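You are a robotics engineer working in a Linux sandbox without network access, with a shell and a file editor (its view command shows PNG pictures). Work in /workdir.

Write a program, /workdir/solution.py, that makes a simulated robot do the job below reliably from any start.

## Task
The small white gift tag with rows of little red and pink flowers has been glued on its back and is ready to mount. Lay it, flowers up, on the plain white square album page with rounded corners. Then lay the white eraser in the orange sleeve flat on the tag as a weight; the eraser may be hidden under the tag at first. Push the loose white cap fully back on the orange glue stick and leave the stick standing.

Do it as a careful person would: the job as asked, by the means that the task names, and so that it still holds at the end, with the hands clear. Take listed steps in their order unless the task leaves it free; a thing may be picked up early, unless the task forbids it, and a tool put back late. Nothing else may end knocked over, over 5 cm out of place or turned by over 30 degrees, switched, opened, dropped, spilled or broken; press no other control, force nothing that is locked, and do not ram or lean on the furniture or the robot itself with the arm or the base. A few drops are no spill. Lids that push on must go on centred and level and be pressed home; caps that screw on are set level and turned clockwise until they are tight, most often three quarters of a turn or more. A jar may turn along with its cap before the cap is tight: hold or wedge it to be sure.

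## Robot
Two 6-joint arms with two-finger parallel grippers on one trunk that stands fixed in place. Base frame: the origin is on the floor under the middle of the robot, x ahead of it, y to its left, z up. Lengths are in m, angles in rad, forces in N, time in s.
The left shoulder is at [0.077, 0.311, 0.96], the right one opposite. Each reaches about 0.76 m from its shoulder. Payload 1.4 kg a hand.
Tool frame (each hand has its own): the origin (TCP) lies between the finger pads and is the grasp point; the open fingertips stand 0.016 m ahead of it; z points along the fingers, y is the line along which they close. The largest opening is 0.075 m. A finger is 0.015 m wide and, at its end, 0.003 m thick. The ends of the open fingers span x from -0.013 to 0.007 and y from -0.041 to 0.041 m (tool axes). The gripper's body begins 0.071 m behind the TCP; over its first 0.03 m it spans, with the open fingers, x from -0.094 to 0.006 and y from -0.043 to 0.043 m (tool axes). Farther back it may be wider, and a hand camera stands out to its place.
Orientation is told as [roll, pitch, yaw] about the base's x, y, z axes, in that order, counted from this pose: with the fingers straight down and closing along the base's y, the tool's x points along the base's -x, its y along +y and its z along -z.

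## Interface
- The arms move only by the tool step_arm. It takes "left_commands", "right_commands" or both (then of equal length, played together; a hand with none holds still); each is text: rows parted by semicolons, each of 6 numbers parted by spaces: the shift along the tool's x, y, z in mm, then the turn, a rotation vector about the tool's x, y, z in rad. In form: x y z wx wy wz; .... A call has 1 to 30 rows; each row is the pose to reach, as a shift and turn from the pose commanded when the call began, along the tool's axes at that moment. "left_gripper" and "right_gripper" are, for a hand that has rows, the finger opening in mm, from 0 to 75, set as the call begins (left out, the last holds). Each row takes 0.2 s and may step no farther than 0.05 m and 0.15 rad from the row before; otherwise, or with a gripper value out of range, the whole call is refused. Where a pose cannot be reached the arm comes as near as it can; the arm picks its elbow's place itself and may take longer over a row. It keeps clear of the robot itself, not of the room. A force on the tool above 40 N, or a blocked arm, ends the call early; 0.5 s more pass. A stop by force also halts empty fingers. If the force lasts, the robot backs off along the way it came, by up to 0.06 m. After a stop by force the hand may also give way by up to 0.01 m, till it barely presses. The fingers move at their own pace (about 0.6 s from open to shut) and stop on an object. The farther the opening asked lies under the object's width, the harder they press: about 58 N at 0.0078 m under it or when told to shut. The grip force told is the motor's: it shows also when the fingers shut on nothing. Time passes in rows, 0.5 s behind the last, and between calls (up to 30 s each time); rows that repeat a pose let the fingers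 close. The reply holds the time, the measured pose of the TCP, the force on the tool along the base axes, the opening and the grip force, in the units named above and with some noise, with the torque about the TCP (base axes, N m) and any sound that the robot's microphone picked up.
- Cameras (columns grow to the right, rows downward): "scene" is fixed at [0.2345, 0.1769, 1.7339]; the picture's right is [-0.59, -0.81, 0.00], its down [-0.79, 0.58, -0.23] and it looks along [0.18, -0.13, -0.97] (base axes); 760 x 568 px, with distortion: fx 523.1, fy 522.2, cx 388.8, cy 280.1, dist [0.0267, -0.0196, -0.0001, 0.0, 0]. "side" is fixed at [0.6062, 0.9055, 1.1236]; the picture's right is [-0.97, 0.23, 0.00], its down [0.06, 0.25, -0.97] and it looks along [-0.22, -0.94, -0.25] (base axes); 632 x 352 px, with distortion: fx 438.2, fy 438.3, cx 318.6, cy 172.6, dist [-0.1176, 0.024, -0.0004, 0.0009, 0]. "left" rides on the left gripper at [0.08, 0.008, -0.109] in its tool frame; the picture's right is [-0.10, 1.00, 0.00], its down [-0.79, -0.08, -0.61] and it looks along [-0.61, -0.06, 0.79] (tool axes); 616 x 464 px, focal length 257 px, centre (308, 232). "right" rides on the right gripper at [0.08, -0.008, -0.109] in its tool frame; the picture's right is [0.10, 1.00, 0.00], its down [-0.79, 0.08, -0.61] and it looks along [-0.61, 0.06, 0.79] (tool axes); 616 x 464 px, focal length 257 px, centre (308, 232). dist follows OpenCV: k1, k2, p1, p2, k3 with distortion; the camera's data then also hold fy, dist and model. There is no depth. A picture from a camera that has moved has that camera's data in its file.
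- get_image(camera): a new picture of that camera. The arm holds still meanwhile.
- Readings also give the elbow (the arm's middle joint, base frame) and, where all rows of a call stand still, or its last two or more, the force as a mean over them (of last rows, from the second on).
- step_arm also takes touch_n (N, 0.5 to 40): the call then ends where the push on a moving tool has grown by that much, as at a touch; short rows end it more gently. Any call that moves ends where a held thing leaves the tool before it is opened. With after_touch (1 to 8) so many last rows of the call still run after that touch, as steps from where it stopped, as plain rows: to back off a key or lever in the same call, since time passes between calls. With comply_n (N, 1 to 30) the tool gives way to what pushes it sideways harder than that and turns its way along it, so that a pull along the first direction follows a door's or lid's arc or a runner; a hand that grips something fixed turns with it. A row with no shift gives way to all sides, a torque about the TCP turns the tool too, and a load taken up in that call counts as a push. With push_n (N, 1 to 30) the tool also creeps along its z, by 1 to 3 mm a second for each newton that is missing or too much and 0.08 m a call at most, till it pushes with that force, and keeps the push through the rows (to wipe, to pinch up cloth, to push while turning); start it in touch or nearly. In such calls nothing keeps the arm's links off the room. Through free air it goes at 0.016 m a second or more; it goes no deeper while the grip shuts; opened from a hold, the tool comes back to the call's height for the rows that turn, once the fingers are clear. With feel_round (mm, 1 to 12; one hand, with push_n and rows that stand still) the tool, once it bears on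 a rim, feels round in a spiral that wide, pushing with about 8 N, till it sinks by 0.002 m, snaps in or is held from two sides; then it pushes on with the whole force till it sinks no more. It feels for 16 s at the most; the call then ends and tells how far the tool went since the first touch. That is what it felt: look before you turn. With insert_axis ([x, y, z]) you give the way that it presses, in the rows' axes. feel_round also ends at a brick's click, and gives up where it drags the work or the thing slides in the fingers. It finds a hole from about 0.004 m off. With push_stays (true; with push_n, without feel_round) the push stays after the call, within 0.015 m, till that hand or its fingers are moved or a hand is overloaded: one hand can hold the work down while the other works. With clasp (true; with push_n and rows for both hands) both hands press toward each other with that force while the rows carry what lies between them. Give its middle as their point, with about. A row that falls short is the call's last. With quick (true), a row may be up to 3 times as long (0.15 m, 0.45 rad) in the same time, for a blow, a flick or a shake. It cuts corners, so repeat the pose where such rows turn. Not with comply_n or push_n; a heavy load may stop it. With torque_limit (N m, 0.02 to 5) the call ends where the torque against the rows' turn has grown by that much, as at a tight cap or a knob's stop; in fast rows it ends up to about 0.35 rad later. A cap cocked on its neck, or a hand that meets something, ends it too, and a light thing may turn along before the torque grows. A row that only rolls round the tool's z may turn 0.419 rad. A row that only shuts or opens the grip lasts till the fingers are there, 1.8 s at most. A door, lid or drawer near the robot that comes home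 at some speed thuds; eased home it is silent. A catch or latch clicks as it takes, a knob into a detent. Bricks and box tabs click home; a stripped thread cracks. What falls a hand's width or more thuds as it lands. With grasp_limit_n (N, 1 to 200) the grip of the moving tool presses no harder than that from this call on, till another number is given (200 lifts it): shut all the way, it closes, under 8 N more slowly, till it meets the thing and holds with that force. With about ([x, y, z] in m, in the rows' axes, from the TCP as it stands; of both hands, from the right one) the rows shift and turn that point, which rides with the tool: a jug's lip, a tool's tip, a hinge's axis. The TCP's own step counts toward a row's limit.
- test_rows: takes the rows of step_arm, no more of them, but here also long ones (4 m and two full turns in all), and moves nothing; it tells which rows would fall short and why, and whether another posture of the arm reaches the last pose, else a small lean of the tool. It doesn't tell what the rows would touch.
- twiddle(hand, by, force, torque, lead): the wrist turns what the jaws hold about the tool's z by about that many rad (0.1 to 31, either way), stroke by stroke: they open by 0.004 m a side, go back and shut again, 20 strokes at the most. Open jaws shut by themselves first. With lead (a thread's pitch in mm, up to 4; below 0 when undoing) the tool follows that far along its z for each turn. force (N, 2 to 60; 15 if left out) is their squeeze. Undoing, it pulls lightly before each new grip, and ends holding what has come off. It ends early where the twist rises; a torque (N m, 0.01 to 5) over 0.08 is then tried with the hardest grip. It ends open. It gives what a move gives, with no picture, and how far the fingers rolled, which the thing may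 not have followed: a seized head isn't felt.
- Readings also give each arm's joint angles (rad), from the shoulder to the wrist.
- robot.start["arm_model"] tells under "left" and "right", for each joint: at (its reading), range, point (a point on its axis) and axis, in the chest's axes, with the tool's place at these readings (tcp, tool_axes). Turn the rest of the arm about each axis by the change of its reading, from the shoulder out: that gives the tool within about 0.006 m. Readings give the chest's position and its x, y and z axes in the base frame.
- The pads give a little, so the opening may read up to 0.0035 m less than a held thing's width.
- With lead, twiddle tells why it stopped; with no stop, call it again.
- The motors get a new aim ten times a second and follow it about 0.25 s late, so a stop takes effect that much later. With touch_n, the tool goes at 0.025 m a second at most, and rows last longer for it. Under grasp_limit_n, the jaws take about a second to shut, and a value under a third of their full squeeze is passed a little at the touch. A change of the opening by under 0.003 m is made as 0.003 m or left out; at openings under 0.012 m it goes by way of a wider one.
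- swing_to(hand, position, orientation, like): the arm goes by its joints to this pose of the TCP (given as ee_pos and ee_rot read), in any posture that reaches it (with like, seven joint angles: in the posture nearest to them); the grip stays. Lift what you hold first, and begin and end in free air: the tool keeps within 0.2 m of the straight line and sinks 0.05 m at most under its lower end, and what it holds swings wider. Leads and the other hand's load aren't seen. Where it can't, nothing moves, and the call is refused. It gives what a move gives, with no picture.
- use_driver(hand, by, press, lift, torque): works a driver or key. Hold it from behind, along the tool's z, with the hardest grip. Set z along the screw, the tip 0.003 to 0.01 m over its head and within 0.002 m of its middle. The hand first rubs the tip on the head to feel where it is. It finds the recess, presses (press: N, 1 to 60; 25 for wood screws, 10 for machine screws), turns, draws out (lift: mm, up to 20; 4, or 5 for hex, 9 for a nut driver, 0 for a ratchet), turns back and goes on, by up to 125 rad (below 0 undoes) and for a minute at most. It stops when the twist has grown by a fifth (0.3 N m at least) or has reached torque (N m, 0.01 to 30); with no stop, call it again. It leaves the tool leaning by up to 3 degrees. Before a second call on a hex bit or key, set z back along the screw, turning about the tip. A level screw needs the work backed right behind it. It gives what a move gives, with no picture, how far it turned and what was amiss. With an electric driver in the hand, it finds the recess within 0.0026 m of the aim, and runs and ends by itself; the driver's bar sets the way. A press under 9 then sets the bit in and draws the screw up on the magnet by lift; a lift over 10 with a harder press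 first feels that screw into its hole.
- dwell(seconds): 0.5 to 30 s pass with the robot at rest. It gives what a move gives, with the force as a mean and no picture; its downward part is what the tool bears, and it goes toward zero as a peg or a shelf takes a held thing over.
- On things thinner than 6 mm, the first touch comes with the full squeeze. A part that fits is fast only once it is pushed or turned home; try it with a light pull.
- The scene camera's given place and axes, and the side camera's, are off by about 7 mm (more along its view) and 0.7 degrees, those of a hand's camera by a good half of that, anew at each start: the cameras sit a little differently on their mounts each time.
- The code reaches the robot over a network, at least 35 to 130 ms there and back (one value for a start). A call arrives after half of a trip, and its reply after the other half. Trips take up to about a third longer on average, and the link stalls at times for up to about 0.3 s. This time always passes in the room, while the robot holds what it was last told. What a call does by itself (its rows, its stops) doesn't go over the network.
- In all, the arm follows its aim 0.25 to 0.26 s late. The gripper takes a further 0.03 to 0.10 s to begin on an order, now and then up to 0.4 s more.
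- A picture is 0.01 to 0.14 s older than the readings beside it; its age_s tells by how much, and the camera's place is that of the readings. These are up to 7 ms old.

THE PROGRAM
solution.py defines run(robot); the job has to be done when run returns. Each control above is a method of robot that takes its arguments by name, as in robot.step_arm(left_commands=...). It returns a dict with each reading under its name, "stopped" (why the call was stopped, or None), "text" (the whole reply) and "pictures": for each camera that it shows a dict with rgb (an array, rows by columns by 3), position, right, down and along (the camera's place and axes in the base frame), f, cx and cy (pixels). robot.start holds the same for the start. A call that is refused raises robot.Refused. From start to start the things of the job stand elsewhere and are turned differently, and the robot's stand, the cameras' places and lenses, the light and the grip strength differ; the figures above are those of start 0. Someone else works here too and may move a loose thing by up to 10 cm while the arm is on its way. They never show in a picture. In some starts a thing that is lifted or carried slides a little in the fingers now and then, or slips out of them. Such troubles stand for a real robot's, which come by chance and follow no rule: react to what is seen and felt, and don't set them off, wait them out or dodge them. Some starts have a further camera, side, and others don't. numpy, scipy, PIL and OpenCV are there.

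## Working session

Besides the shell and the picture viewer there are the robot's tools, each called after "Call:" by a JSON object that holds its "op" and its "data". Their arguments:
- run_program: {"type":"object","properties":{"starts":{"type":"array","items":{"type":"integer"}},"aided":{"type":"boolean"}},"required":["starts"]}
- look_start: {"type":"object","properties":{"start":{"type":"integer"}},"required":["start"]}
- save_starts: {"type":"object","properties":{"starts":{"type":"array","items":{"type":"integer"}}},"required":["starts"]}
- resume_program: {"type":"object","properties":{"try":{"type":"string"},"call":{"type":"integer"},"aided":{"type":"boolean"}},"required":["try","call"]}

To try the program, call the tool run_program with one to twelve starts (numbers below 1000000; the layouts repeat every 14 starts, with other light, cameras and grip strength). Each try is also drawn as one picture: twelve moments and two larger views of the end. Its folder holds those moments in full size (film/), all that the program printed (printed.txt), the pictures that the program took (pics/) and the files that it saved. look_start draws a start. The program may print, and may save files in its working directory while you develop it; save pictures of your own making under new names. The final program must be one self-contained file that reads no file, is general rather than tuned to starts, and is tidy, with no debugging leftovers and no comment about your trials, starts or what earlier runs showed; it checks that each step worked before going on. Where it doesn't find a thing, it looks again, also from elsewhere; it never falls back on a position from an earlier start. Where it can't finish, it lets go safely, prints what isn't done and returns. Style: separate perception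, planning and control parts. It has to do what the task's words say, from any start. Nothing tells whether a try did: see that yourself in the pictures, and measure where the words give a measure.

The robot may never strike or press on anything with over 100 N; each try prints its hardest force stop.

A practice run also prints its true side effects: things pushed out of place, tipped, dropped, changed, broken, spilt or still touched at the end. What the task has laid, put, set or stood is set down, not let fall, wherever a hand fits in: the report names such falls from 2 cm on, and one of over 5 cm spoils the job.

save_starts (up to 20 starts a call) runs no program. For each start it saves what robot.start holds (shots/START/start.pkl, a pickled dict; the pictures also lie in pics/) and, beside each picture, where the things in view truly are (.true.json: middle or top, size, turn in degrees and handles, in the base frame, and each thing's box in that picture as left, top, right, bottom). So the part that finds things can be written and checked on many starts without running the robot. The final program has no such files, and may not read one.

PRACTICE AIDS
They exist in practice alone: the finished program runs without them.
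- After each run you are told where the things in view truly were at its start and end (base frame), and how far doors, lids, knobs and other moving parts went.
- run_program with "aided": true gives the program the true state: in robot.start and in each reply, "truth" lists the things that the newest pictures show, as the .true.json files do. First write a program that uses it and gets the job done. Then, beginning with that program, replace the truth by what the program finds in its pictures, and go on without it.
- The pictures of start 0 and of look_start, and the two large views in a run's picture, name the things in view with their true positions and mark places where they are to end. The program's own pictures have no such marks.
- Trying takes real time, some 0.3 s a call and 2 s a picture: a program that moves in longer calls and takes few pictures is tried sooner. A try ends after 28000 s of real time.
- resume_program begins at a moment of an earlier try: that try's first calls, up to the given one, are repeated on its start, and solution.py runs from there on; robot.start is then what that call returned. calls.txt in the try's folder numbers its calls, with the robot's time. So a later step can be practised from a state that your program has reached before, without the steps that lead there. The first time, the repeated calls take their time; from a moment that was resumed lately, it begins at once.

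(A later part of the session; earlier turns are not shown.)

```bash
cd /workdir && cat src/70_job.py
```

```text
# ======================================================================================
# The job
# ======================================================================================

class Scene:
    """Where the things were seen last, and the ways to look for them."""

    def __init__(self, robot):
        self.robot, self.places = robot, {}

    def survey(self, *kinds):
        """Notes where the scene camera shows these things."""
        picture = self.robot.get_image(camera="scene")["pictures"]["scene"]
        view = View(picture)
        keep(view, picture)  # DEV
        for kind in kinds:
            sighting = locate(view, kind)
            if sighting:
                self.places[kind] = kind.grounded(view, sighting.pose)
        return view

    def likely_places(self, arm, kind):
        """Places to look for a thing, from the likeliest to a sweep over the arm's side."""
        if kind in self.places:
            yield self.places.pop(kind)
        if arm.load is None:
            arm.park()
        view, base = self.survey(kind), arm.kinematics.base
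        if kind in self.places:
            yield self.places.pop(kind)
        yield from sorted(kind.hints(view), key=lambda hint: level_distance(hint[:3, 3], base))[:3]
        for reach, angle in product((0.40, 0.54), (0, 25, -20, 45)):
            toward_middle = heading(-np.sign(base[1]) * angle * DEG)
            yield flat_pose(base * [1, 1, 0] + reach * toward_middle + kind.height * UP)

    def note(self, arm, kind, sighting):
        """Keeps what a hand's camera has shown, and lets the arm's calibration learn from it."""
        pose = arm.calibration.level_by(arm.joints, sighting.pose, kind.height, kind.levels)
        self.places[kind] = pose
        return pose

    def look_for(self, arm, kind, place):
        """The thing's pose as the hand's camera shows it from above that place, or None."""
        for _ in range(2):
            arm.travel(self.planner(arm).looking(place))
            sighting = locate(arm.look(), kind, place)
            if not sighting:
                break
            aimed_at, place = place, self.note(arm, kind, sighting)
            if level_distance(aimed_at[:3, 3], place[:3, 3]) < 0.06:
                return place
        return None

    def seek(self, arm, kind):
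        """Looks in place after place till it has the thing's pose."""
        for place in self.likely_places(arm, kind):
            pose = self.look_for(arm, kind, place)
            if pose is not None:
                return pose
        raise Trouble(f"the {kind.name} is not to be seen")

    def recall(self, arm, kind):
        return self.places[kind] if kind in self.places else self.seek(arm, kind)

    def track(self, arm, kind, view=None, leeway=0.015):
        """Measures a thing anew from close by and makes sure that it has stayed in place."""
        expected, view = self.places.pop(kind), view or arm.look()
        sighting = relocate(view, kind, expected, leeway)
        if not sighting:
            raise Trouble(f"the {kind.name} is no longer in its place")
        pose = self.note(arm, kind, sighting)
        say("  track", kind.name, step_between(expected, pose) * np.repeat([1e3, 57.3], 3))  # DEV
        if level_distance(pose[:3, 3], expected[:3, 3]) > leeway:
            raise Trouble(f"the {kind.name} has moved")
        return pose

    def planner(self, arm):
        """A planner that keeps clear of the stick and, with the left hand, of the cap."""
        standing = [(STICK_KIND, NECK_TOP)] + [(CAP_KIND, CAP_HEIGHT)] * (arm.side == "left")
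        return Planner(arm.kinematics, [(self.places[kind][:3, 3], height)
                                        for kind, height in standing if kind in self.places])


class Step:
    """One step of the job.

    Its `attempt` looks, acts and checks, and raises Trouble in order to be tried again. `aim` tells
    the step in words, and `opening` is that of the fingers round the thing to take.
    """

    TRIES = 6
    aim, opening = "", FULL_OPENING

    def __init__(self, scene, arm):
        self.scene, self.arm = scene, arm

    def carry_out(self):
        """Tries till the step has worked, and tells whether it has."""
        reason = None
        for count in range(self.TRIES):
            try:
                if count:
                    self.back_off(start_over=count % 2 == 0)
                self.attempt()
                return True
            except Trouble as trouble:
                reason = trouble
                res("TROUBLE", reason, true_all(self.arm.robot))  # DEV
                if isinstance(trouble, Impasse):
                    break
        with suppress(Trouble):
            self.give_up()
        print(f"Not done: {self.aim}, because {reason}.")
        return False

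    def attempt(self):
        raise NotImplementedError

    def back_off(self, start_over):
        """Gets clear after a failure; to start over, it also empties the hand."""
        self.arm.lift(0.02, pace=0.005)
        if start_over:
            self.put_back()

    def give_up(self):
        self.arm.lift(0.02, pace=0.005)
        self.put_back()

    def put_back(self):
        """Sets down what the hand holds where it was taken."""
        arm = self.arm
        if arm.load is not None:
            arm.climb()
            arm.move(arm.aloft(arm.source), shifted(arm.source, 0.02 * UP))
            arm.move(arm.source, pace=0.004)
            self.release()

    def grasp(self, thing, width, force):
        """Shuts the fingers on the thing that stands between them at this pose."""
        arm = self.arm
        load, source = inverse(arm.pose) @ thing, arm.pose
        load[1, 3] = 0    # the fingers centre it
        arm.grip(0, 6, grasp_limit_n=force)
        if abs(arm.opening - width) > 6 * MM:
            arm.grip(self.opening)
            raise Trouble("the fingers have missed")
        arm.load, arm.source = load, source

    def release(self):
        self.arm.load = None
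        self.arm.grip(self.opening, 4)
        self.arm.lift(0.05, pace=0.008, hold=1)

    def check_grip(self):
        if self.arm.opening < 8 * MM:
            self.arm.load = None
            raise Trouble("the load has slipped out of the fingers")

    def look_past_load(self, shape, hull):
        """Measures how the load sits in the hand by now, and gives the view with it left out."""
        self.check_grip()
        arm, view = self.arm, self.arm.look()
        old = arm.load  # DEV
        arm.load = locate_held(view, shape, arm.pose, arm.load)
        change = step_between(old, arm.load) * np.repeat([1e3, 57.3], 3)  # DEV
        if abs(change).max() > 2.5: res("SLID", change)  # DEV
        view.hide(apply(arm.pose @ arm.load, hull), 2)
        return view


class TagStep(Step):
    aim, opening = "laying the tag on the page", TAG_OPENING

    def __init__(self, scene, arm):
        super().__init__(scene, arm)
        self.twist = 0.0    # how the tag is turned against the hand that holds it
        self.yaw = None     # how it was turned when it was last in the hand
        self.laid = None    # its pose on the page, shifted from the page's middle

    def attempt(self):
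        if self.arm.load is None:
            if self.yaw is not None and self.lies_on_page():
                return
            if self.arm.source is not None:
                self.arm.park()
            view = self.scene.survey(TAG_KIND, PAGE_KIND, STICK_KIND, CAP_KIND)
            eraser = self.bare_eraser(view)
            if eraser is None:
                self.take(TAG_KIND, (3, 8))
            else:
                self.draw_to_edge(view, eraser)
                self.take(FALLEN_TAG_KIND, (8, 18))
        self.lay()
        if not self.lies_on_page():
            raise Trouble("the tag does not lie on the page")

    def bare_eraser(self, view):
        """The eraser's pose if two cameras agree that the tag does not lie on it, or else None."""
        sighting = locate(view, ERASER_KIND)
        if not sighting or sighting.quality < 0.62:
            return None
        return self.scene.look_for(self.arm, ERASER_KIND, ERASER_KIND.grounded(view, sighting.pose))

    def draw_to_edge(self, view, eraser):
        """A tag that lies flat on the table is drawn along till it overhangs the table's edge."""
        scene, arm = self.scene, self.arm
        others = [eraser, scene.recall(arm, PAGE_KIND)]
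        edge = locate_table_edge(view, eraser)
        arm.grip(STROKE_OPENING, 1)
        for _ in range(16):
            tag = scene.seek(arm, FALLEN_TAG_KIND)
            if apply(inverse(edge), tag[:3, 3])[0] < 0.09:
                arm.travel(Planner.along_edge(edge, tag))
                tag, view = scene.track(arm, FALLEN_TAG_KIND, leeway=0.025), arm.look()
                view.hide(apply(tag, TAG.corners))
                edge = locate_table_edge(view, tag)
            berth = scene.planner(arm).tag_berth(tag, edge, others)
            ahead, aside, _ = apply(inverse(berth), tag[:3, 3])
            skew = wrapped(yaw_of(tag) - yaw_of(berth), np.pi)
            res("  stroke", round(ahead / MM), round(aside / MM), round(skew / DEG), "edge", (edge[:3, 3] / MM).round(), (tag[:2, 3] / MM).round(), true_all(arm.robot)[:30])  # DEV
            if ahead < 3 * MM and abs(aside) < 0.03 and abs(skew) < 15 * DEG:
                return
            start, end = scene.planner(arm).tag_stroke(tag, berth)
            arm.move(shifted(start, 0.03 * UP), hold=1)
            arm.move(start, end, pace=0.006, hold=1)
            arm.lift(0.03, pace=0.006)
        raise Trouble("the fallen tag does not get to the table's edge")

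    def take(self, kind, rise):
        """Slips one finger under the overhanging edge, and pinches while that finger rises by so
        many mm ahead and up."""
        scene, arm = self.scene, self.arm
        tag = scene.seek(arm, kind)
        if kind is TAG_KIND:
            scene.places[ERASER_KIND] = flat_pose([*tag[:2, 3], TABLE], yaw_of(tag) + np.pi / 2)
        arm.grip(self.opening, 1)
        arm.travel(scene.planner(arm).tag_pick(tag).tip_at(tag, -42, 18))
        tag = scene.track(arm, kind, leeway=0.025)
        pinch = scene.planner(arm).tag_pick(tag)
        arm.settle(pinch.tip_at(tag, -36, -8), (1.5 * MM, 1.2 * MM))
        tag = scene.track(arm, kind)
        arm.settle(pinch.tip_at(tag, -34, -8), (1.5 * MM, 1.0 * MM))
        arm.move(pinch.tip_at(tag, -15, -8), pace=0.004)
        arm.move(pinch.tip_at(tag, -13.5, -2.5), pace=0.003)
        arm.move(shifted(arm.pose, MM * (rise[0] * pinch.ahead + rise[1] * UP)), pace=0.003,
                 hold=2, opening=0, grasp_limit_n=35)
        source = arm.pose
        arm.lift(25 * MM, pace=0.006, hold=1)
        view = arm.look()
        if not card_shows(view, arm.pose) and locate_near(view, kind, tag, 45):
            raise Trouble("the tag has stayed behind")
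        arm.load, arm.source = np.eye(4), source
        self.yaw = yaw_of(scene.places.pop(kind))
        self.twist = self.yaw - pinch.yaw

    def track_page(self, leeway):
        view = self.arm.look()
        view.hide(apply(self.arm.pose, PINCHED_TAG), 2)
        return self.scene.track(self.arm, PAGE_KIND, view, leeway)

    def lay(self):
        """Sets the tag's far edge on the page, opens and draws the finger out from under it."""
        scene, arm = self.scene, self.arm
        scene.survey(PAGE_KIND)
        page = scene.recall(arm, PAGE_KIND)
        pinch = scene.planner(arm).tag_lay(page, arm.pose)
        arm.move(shifted(pinch.laying(page, 25), -0.02 * pinch.ahead), hold=1)
        page = self.track_page(0.04)
        pinch = scene.planner(arm).tag_lay(page, arm.pose)
        arm.move(pinch.laying(page, 13), pace=0.006, hold=1)
        page = self.track_page(0.015)
        arm.settle(pinch.laying(page, 4.5), (1.5 * MM, 1.5 * MM), TIP)
        arm.load, self.yaw = None, pinch.yaw + self.twist
        arm.grip(8 * MM, 3)
        arm.move(pinch.lowering(page, 14 * DEG, self.opening), pinch.tip_at(page, -38, 11),
                 pace=0.003, opening=self.opening)
        arm.move(pinch.tip_at(page, -46, 40))

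    def lies_on_page(self):
        """Whether the tag lies on the page; it notes where."""
        scene, arm = self.scene, self.arm
        arm.grip(FULL_OPENING, 1)
        page = scene.recall(arm, PAGE_KIND)
        arm.travel(scene.planner(arm).looking(page))
        view = arm.look()
        tag = locate_flowers(view, page, self.yaw)
        if tag is not None:
            view.hide(apply(tag, TAG.corners), 1)
        page = scene.track(arm, PAGE_KIND, view, 0.12)
        tag = locate_flowers(arm.look(), page, self.yaw)
        if tag is None or level_distance(tag[:3, 3], page[:3, 3]) > 0.03:
            return False
        self.laid = shifted(tag, -page[:3, 3])
        res("tag on page", self.laid[:2, 3] / MM, round(wrapped(yaw_of(tag) - yaw_of(page), np.pi / 2) / DEG), true_offset(self.arm.robot, "floral tag", "album page"))  # DEV
        return True

    def back_off(self, start_over):
        """The tag stays in the hand, since it is hard to take again."""
        super().back_off(start_over=False)

    def release(self):
        arm = self.arm
        arm.load = None
        arm.grip(self.opening, 3)
        arm.move(shifted(arm.pose, -0.025 * heading(bearing(arm.pose[:3, 2]))), pace=0.004)


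class EraserStep(Step):
    aim, opening = "laying the eraser on the tag", FULL_OPENING

    def __init__(self, scene, arm, laid_tag):
        super().__init__(scene, arm)
        self.laid_tag = laid_tag
        self.dip = None    # of the fingers that hold the eraser

    def tag(self):
        return shifted(self.laid_tag, self.scene.recall(self.arm, PAGE_KIND)[:3, 3])

    def attempt(self):
        if self.arm.load is None:
            self.take()
        self.lay()
        self.inspect()

    def take(self):
        scene, arm = self.scene, self.arm
        arm.grip(self.opening, 1)
        tag, eraser = self.tag(), scene.seek(arm, ERASER_KIND)
        arm.move(scene.planner(arm).eraser_pick(eraser, tag).at(eraser, 0, 50), hold=1)
        eraser = scene.track(arm, ERASER_KIND)
        taking = scene.planner(arm).eraser_pick(eraser, tag)
        arm.settle(taking.at(eraser, 2, 17, TIP), (2 * MM, 3 * MM), TIP)
        eraser = scene.track(arm, ERASER_KIND)
        arm.settle(taking.at(eraser, 2, 5.5, TIP), (1.5 * MM, 1.2 * MM), TIP)
        self.grasp(eraser, ERASER_LENGTH, 40)
        self.dip = taking.dip
        arm.lift(20 * MM, pace=0.006, hold=1)
        self.look_past_load(SLEEVE, ERASER_CORNERS)

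    def lay(self):
        """Lowers the eraser in steps, and at each looks anew at it and at the page. It lets go
        just short of the tag, which must not be pressed."""
        scene, arm = self.scene, self.arm
        laying = scene.planner(arm).eraser_lay(self.tag(), self.dip)

        def over_tag(up):
            yaw = bearing(laying.rotation @ arm.load[:3, 0])
            return flat_pose(self.tag()[:3, 3] + up * MM * UP, yaw) @ inverse(arm.load)

        for up, pace, leeway in ((27, 0.012, 0.025), (15, 0.005, 0.015)):
            arm.move(over_tag(up), pace=pace, hold=1)
            scene.track(arm, PAGE_KIND, self.look_past_load(SLEEVE, ERASER_CORNERS), leeway)
            res("  eraser z", (apply(arm.pose @ arm.load, 6 * MM * UP) - scene.places[PAGE_KIND][:3, 3]) / MM, true_offset(arm.robot, "eraser", "album page")[1:2])  # DEV
        arm.ease_down(over_tag(6.5), arm.load[:3, 3])
        res("  eraser release", (apply(arm.pose @ arm.load, 6 * MM * UP) - scene.places[PAGE_KIND][:3, 3]) / MM)  # DEV
        scene.places[ERASER_KIND] = arm.pose @ arm.load
        self.release()

    def inspect(self):
        """Makes sure that the eraser lies flat in the middle of the tag."""
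        view = self.arm.look()
        weight = locate_near(view, WEIGHT_KIND, self.scene.places[ERASER_KIND], 45)
        if not weight:
            raise Trouble("the eraser does not lie flat where it was laid")
        view.hide(apply(weight.pose, ERASER_CORNERS))
        self.scene.track(self.arm, PAGE_KIND, view)
        res("eraser", (weight.position - self.tag()[:3, 3]) / MM, true_offset(self.arm.robot, "eraser", "floral tag"))  # DEV
        if level_distance(weight.position, self.tag()[:3, 3]) > 0.012:
            raise Trouble("the eraser does not lie on the tag")
        if not flowers_show(view, self.tag()):
            raise Impasse("the tag no longer shows on the page")


class CapStep(Step):
    aim, opening = "pushing the cap on the glue stick", CAP_OPENING

    def __init__(self, scene, arm):
        super().__init__(scene, arm)
        self.dip = self.yaw = None    # of the fingers that hold the cap over the stick
        self.hooked = self.home = False

    @property
    def engaged(self):
        """Whether the held cap is on the neck, so that lifting it may lift the stick."""
        return self.hooked and self.arm.load is not None

    @property
    def mouth(self):
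        """The middle of the cap's opening, in the tool frame."""
        return self.arm.load[:3, 3]

    def attempt(self):
        if not self.home:
            if self.arm.load is None:
                self.take()
            if not self.engaged:
                self.hook()
            self.work_on()
            self.press_home()
        self.inspect()

    def take(self):
        scene, arm = self.scene, self.arm
        self.hooked = False
        arm.grip(self.opening, 1)
        scene.survey(STICK_KIND, CAP_KIND)
        stick, cap = scene.seek(arm, STICK_KIND), scene.seek(arm, CAP_KIND)
        taking = scene.planner(arm).cap_pick(cap, stick)
        arm.move(taking.at(cap, 0, 110), taking.at(cap, 0, 60), hold=1)
        arm.settle(taking.at(scene.track(arm, CAP_KIND), -1.5, 28), (1.2 * MM, 2 * MM))
        cap = scene.track(arm, CAP_KIND, leeway=0.005)
        self.grasp(flat_pose(cap[:3, 3], taking.yaw), 2 * CAP_RADIUS, 30)
        self.dip = taking.dip
        self.look_past_load(HELD_CAP, CAP_HULL)

    def cap_at(self, place, ahead=0, up=0, tilt=(0, 0)):
        """The tool pose with the cap's mouth this many mm from the place, and its left edge raised
        and its near edge dipped by so many degrees."""
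        mouth = place + MM * (ahead * heading(self.yaw) + up * UP)
        rotation = turn(UP * self.yaw) @ turn([tilt[0] * DEG, -tilt[1] * DEG, 0])
        return make_pose(mouth, rotation) @ inverse(self.arm.load)

    def track_neck(self, leeway):
        view = self.look_past_load(HELD_CAP, CAP_HULL)
        return apply(self.scene.track(self.arm, STICK_KIND, view, leeway), NECK_TOP * UP)

    def hook(self):
        """The cap fits too closely to be aimed on straight. Its near edge is dipped and drawn
        against the neck, which centres the stick, and then it is turned level."""
        arm, planner, dipped = self.arm, self.scene.planner(self.arm), (0, HOOK_TILT)
        stick = self.scene.recall(arm, STICK_KIND)
        if planner.capping_comfort(stick, self.dip) < 0:
            raise Trouble("the cap is not held so that it reaches the stick")
        self.yaw, arm.sounds = planner.outward(stick), ""
        top = self.cap_at(apply(stick, NECK_TOP * UP), 0, 32)
        arm.move(shifted(arm.pose, max(0, top[2, 3] - arm.pose[2, 3] - 0.01) * UP), top, hold=1)
        arm.move(self.cap_at(self.track_neck(0.025), -7, 12, dipped), pace=0.005, hold=1)
        for _ in range(5):
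            neck = self.track_neck(0.015)
            goal = self.cap_at(neck, -7, 2, dipped)
            miss = (apply(goal, self.mouth) - apply(arm.pose, self.mouth)) @ turn(self.yaw * UP)
            res("  over neck", miss / MM, true_offset(arm.robot, "glue stick cap", "glue stick")[1:2])  # DEV
            if np.all(np.abs(miss) < (3 * MM, 1.2 * MM, 1.5 * MM)):
                break
            arm.settle(goal, (1.5 * MM, 1 * MM), self.mouth, 3)
        arm.move(self.cap_at(neck, 4, 1.5, dipped), pace=0.002)
        self.hooked = True
        levelling = ((4, -1.5, 15), (3, -3, 10), (1.5, -5, 5), (0, -6, 0))
        arm.move(*(self.cap_at(neck, ahead, up, (0, tilt)) for ahead, up, tilt in levelling),
                 pace=0.002)

    def seat(self):
        """How far the neck reaches into the held cap, and how far it is off the cap's middle."""
        self.check_grip()
        view, cap = self.arm.look(), self.arm.pose @ self.arm.load
        neck = locate_neck(view, cap, self.scene.places[STICK_KIND][:3, 3])
        if neck is None:
            raise Trouble("the stick is not to be seen under the cap")
        self.scene.places[STICK_KIND] = flat_pose([*apply(neck, -NECK_TOP * UP)[:2], TABLE])
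        mouth = apply(inverse(neck), cap[:3, 3])
        res("  seat", -mouth / MM, "tilt", turn(-self.yaw * UP) @ neck[:3, 2] / DEG * [1, 1, 0], "z %.1f" % ((TABLE + NECK_TOP - cap[2, 3]) / MM), self.arm.sounds, true_cap(self.arm.robot))  # DEV
        return -mouth[2], np.hypot(*mouth[:2])

    def above_foot(self):
        """The place at the height of the cap's mouth that lies right above the stick's foot."""
        return np.r_[self.scene.places[STICK_KIND][:2, 3], apply(self.arm.pose, self.mouth)[2]]

    def push(self, force, rock=0):
        """Pushes from right above the stick's foot, while the cap rocks round by some degrees."""
        tilts = [rock * heading(angle * DEG)[:2] for angle in range(0, 361, 30)] if rock else []
        poses = [self.cap_at(self.above_foot(), tilt=tilt) for tilt in [(0, 0), *tilts, (0, 0)]]
        self.arm.press(poses, self.mouth, force)

    def work_on(self):
        """Works the cap over the neck with a light push."""
        arm = self.arm
        depth, off_centre = self.seat()
        for force, rock in ((2.5, 0), (3.5, 0), (3, 5), (4, 7), (6, 0), (4, 7)):
            if off_centre > 2.5 * MM:
                arm.lift(4 * MM, pace=0.003)
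                arm.settle(self.cap_at(self.above_foot()), (1 * MM, 2 * MM), self.mouth, 3)
            self.push(force, rock)
            depth, off_centre = self.seat()
            if depth > 5 * MM:
                return
        raise Trouble("the cap does not go over the neck")

    def press_home(self):
        """Pushes harder step by step till the cap snaps home, and eases off before it lets go."""
        for force in (5, 9, 12, 15, 18, 21):
            self.push(force)
            depth = self.seat()[0]
            if "snap" in self.arm.sounds:
                break
        self.push(force / 2)
        self.seat()
        self.push(0.5)
        if "snap" not in self.arm.sounds and depth < SEATED_DEPTH - 1 * MM:
            raise Trouble("the cap does not go home")
        self.scene.places[CAPPED_KIND] = self.scene.places.pop(STICK_KIND)
        self.home = True
        self.release()

    def inspect(self):
        """Makes sure that the stick stands with the cap on it."""
        stick = self.scene.seek(self.arm, CAPPED_KIND)
        if not is_capped(self.arm.look(), stick):
            self.scene.places[STICK_KIND], self.home = stick, False
            raise Trouble("the cap is not on the stick")

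    def lift_off(self):
        """Lifts the cap off the neck; if the stick comes along, it is set down again."""
        self.push(0)
        resting, self.hooked = self.arm.pose, False
        self.arm.lift(10 * MM, pace=0.003)
        with suppress(Trouble):
            self.hooked = self.seat()[0] > -4 * MM
        if self.hooked:
            self.arm.move(resting, pace=0.003)

    def back_off(self, start_over):
        if self.engaged:
            self.lift_off()
        if not self.engaged:
            super().back_off(start_over)

    def give_up(self):
        """A cap that is on the neck is left there."""
        if self.engaged:
            self.push(0.5)
            self.release()
        else:
            super().give_up()


def clear_away(arm):
    """Parks the arm; if it is held up on the way, it rises a little and tries once more."""
    try:
        arm.park()
    except Trouble:
        with suppress(Trouble):
            arm.lift(0.03)
            arm.park()
    if not arm.parked:
        print(f"Not done: taking the {arm.side} hand clear.")


def run(robot):
    robot = spy(robot)  # DEV
    scene, left, right = Scene(robot), Arm(robot, "left"), Arm(robot, "right")
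    clear_away(right)
    tag_step = TagStep(scene, left)
    if tag_step.carry_out():
        EraserStep(scene, left, tag_step.laid).carry_out()
    else:
        print(f"Not done: {EraserStep.aim}, because the tag is not on the page.")
    clear_away(left)
    CapStep(scene, right).carry_out()
    clear_away(right)
    scene.survey()  # DEV
    res("END", true_all(robot))  # DEV
```

```bash
cd /workdir && ls runs/082_start263 && sed -n 1,40p runs/082_start263/dev.txt | cut -c1-220; cat dev/hooks.py | head -80
```

```text
calls.txt
dev.txt
film
film.png
pics
pics.pkl
printed.txt
res.txt
solution.py
    r t 1.5 p [ 270.1 -470.8 1001.7] lag [-0.1  0.8 -1.7] lead [-2. 12. -6. 10. -8. -5.] F [-0.9  1.8  0. ] w 75.0 g 0.1  
    r t 2.3 p [ 269.9 -471.  1001.8] lag [ 0.1  1.  -1.8] lead [-1. 12. -5.  9. -8. -4.] F [-1.6  0.8 -0.1] w 75.0 g 0.0  
    PIC 0 scene
    fits floral tag [(0.97, 1.0, 1), (0.79, 1.0, 1), (0.72, 1.0, 1)]
    fits album page [(0.99, 1.0, 1), (0.74, 1.0, 1), (0.5, 1.0, 1)]
    fits glue stick [(0.5, 1.0, 1), (0.5, 1.0, 1), (0.42, 1.0, 0)]
    fits cap [(0.71, 1.0, 1), (0.7, 1.0, 1), (0.66, 1.0, 1)]
    l t 4.5 p [454.6 217.2 906.7] lag [-2.3  0.2 -6.7] lead [ 2. 13.  7. -2.  5.  7.] F [-2.2  0.1  2.4] w 75.0 g 0.1  
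    l t 5.3 p [454.4 216.5 906.7] lag [-2.1  0.9 -6.7] lead [-0. 13.  6. -2.  4.  6.] F [-1.   0.7  1.7] w 75.0 g 0.2  
    PIC 1 left
    fits floral tag [(0.94, 1.0, 1), (0.94, 1.0, 1), (0.94, 1.0, 1)]
    level miss 5.9 [ 0.38 -2.15] errors [ 0.  -0.1 -0.  -1.9  0.6 -0.5 -6.4 -5.4  1.6]
    l t 7.0 p [456.2 212.1 909.7] lag [-1.9  0.4 -5.1] lead [ 0. 10.  4. -0.  2.  2.] F [-0.7 -0.2  1. ] w 14.1 g 0.0  
  plan take the tag score 1.00 [(-2, 31)]
    l t 8.3 p [450.9 206.6 897.9] lag [-1.6  0.9  2. ] lead [  1. -11.  11.  -6.   2.  -6.] F [ 2.  -1.1 -1.7] w 14.1 g 0.0  
    l t 9.1 p [450.7 206.2 897.7] lag [-1.4  1.3  2.2] lead [ -0. -11.  10.  -5.   3.  -5.] F [ 2.4 -1.3 -1.3] w 14.1 g 0.1  
    l t 11.5 p [448.5 207.9 803.8] lag [ 1.9 -0.2 -0.4] lead [-2.  9. -6. -8.  0. -5.] F [-1.4  0.4  2.6] w 14.1 g 0.0  
    PIC 2 left
    fits floral tag [(0.92, 0.79, 1), (0.92, 0.79, 1), (0.92, 0.79, 1)]
    level miss 1.3 [-1.68 -0.23] errors [ 0.  -0.   0.1 -2.3  1.7  1.9 -5.6 -6.7  3.1]
  track floral tag [ 1.73  1.37 -0.25  0.04 -0.05  2.64]
  plan take the tag score 1.00 [(0, 31)]
    l t 13.6 p [457.1 206.6 778.3] lag [ 0.6 -0.7 -1.3] lead [ 5. 13. -7. -9. 13. -2.] F [-1.1  1.4  2.5] w 14.1 g 0.1  
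    PIC 3 left
    fits floral tag [(0.92, 0.8, 1), (0.92, 0.8, 1), (0.92, 0.8, 1)]
    level miss 0.2 [ 0.04 -0.03] errors [ 0.  -0.   0.1 -2.3  1.7  1.9 -5.6 -6.7  3.2]
  track floral tag [ 0.68 -0.22 -0.01 -0.05  0.06 -0.07]
    l t 14.6 p [459.3 207.1 776.9] lag [ 0.1  0.3 -1.6] lead [ 1.  6. -5.  2.  4.  1.] F [-1.1  0.4 -0.1] w 14.1 g 0.1  
    l t 15.4 p [459.5 206.9 777.3] lag [ 0.8 -1.7  4.8] lead [  4. -12.   4.  -4.   3.   0.] F [ 2.5 -1.5 -5.4] w 14.1 g 0.1  
    l t 16.2 p [459.  206.7 777.7] lag [ 2.  -1.5  4.9] lead [  3. -13.  -2.   4.   5.   4.] F [-0.2  0.  -3.4] w 14.1 g 0.1  
    l t 17.8 p [478.9 207.1 779.3] lag [-0.1 -0.1 -4.5] lead [-0. 11. -9. 12. -2. -0.] F [-3.4  0.1  3.7] w 14.1 g 0.1  
    l t 18.8 p [480.9 206.5 785.9] lag [ 2.3 -1.3  2.9] lead [ 1. -9. -8. 15.  2.  6.] F [ 0.4 -1.5 -3.8] w 14.1 g 0.0  
    l t 20.4 p [484.4 206.5 793.9] lag [ 3.1 -1.2  5. ] lead [ -2. -11.  -4.   3.  -3.  -3.] F [-0.7 -0.7 -2.8] w 0.8 g 0.0  
    l t 22.3 p [483.4 206.8 818.7] lag [0.1 0.2 2.4] lead [  0. -10.   0.   9.   2.   1.] F [ 1.6 -1.1 -3.7] w 0.8 g 0.0  
    PIC 4 left
    ridge 1.01
    fits floral tag [(0.52, 1.0, 1), (0.51, 1.0, 1), (0.48, 1.0, 0)]
  plan lay the tag score 0.88 [(365, 31)]
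    l t 26.3 p [471.8  27.8 815. ] lag [-0.6  0.4 -3.4] lead [  2.  12. -11.  13.   8.   6.] F [-2.6  2.8  1.3] w 0.8 g 0.0  
    PIC 5 left

import pickle as _pickle
np.set_printoptions(precision=2, suppress=True, linewidth=170)
_PICS, _MOVES = [], []
def say(*a):
    with open("dev.txt", "a") as f: print(*a, file=f)
def record(arm, reply):
    arm.force = np.array(reply[arm.side + "_force"])
    if hasattr(arm, "aim"):
        _MOVES.append((arm.side, reply["t"], arm.aim, arm.pose, arm.joints, arm.force, arm.opening))
        arm.raw = reply; arm.torque = np.array(reply[arm.side + "_wrist_torque"]); arm.lead = arm.motors.solve(arm.aim, arm.joints)[0] - arm.joints
        say("   ", arm.side[0], "t %.1f" % reply["t"], "p", (arm.pose[:3, 3] / MM).round(1), "lag", (step_between(arm.reading, arm.aim)[:3] / MM).round(1),
            "lead", (arm.lead * 1e3).round(0), "F", arm.force, "w %.1f" % (arm.opening / MM), "g", reply[arm.side + "_grip_force"], reply["stopped"] or "", reply.get("heard", ""))
        extra = [l for l in reply["text"].splitlines() if not l.startswith(("left", "right", "chest", "t:"))]
        if extra: say("    TEXT", extra)
def keep(view, picture, arm=None):
    k = len(_PICS); _PICS.append(1)
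    say("    PIC", k, arm.side if arm else "scene")
    with open("pics.pkl", "ab") as f:
        _pickle.dump(dict(truth={n: t for n, t in _LAST.items() if n in ('floral tag', 'album page', 'eraser', 'glue stick', 'glue stick cap')}, picture=picture, pose=view.pose, side=arm and arm.side, tool=arm and arm.pose, joints=arm and arm.joints, opening=arm and arm.opening, mount=arm and arm.mount, load=arm and arm.load, doubts=(view.lean_doubt, view.rise_doubt)), f)
def truth(r): return {t["name"]: t for t in r["truth"]}
def peek(robot, cam, names=None):
    r = robot.get_image(camera=cam); keep(View(r["pictures"][cam]), r["pictures"][cam])
    for n, t in truth(r).items():
        if names and n in names: say("    TRUE", n, t["centre"], t.get("size"), t.get("yaw"), t.get("tilt"), t.get("foot_top_z"))
    return truth(r)
def hand_axes(yaw, dip, roll):
    z = np.cos(dip) * heading(yaw) - np.sin(dip) * UP
    return turn(z * roll) @ axes_from(z, heading(yaw + np.pi / 2))
def res(*a):
    say('RES',*a)
    with open('res.txt','a') as f: print(*a,file=f)
_TRUTH = {}
def note_truth(reply):
    global _LAST
    _LAST = {t["name"]: t for t in reply.get("truth", [])}; _TRUTH.update(_LAST)
def true_offset(robot, a, b):
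    if a not in _TRUTH or b not in _TRUTH: return ""
    return "true", (np.array(_TRUTH[a]["centre"]) - _TRUTH[b]["centre"]) / MM, _TRUTH[a]["yaw"], _TRUTH[b]["yaw"]
def true_all(robot):
    return " ".join("%s%s%s/%s" % (n.split()[-1], (np.array(_TRUTH[n]["centre"]) / MM).round().astype(int).tolist(), round(_TRUTH[n]["yaw"]), _TRUTH[n].get("tilt")) for n in ("floral tag", "album page", "eraser", "glue stick", "glue stick cap") if n in _TRUTH).replace(", ", ",")
def true_cap(robot):
    if "truth" not in robot.start: return ""
    t=_LAST; c=t.get('glue stick cap'); st=t.get('glue stick'); return c and (c['centre'][2],c['tilt']),st and st['tilt']

class spy:
    def __init__(self, robot): self._r = robot
    def __getattr__(self, n): return getattr(self._r, n)
    def get_image(self, **k):
        reply = self._r.get_image(**k); note_truth(reply); return reply
```

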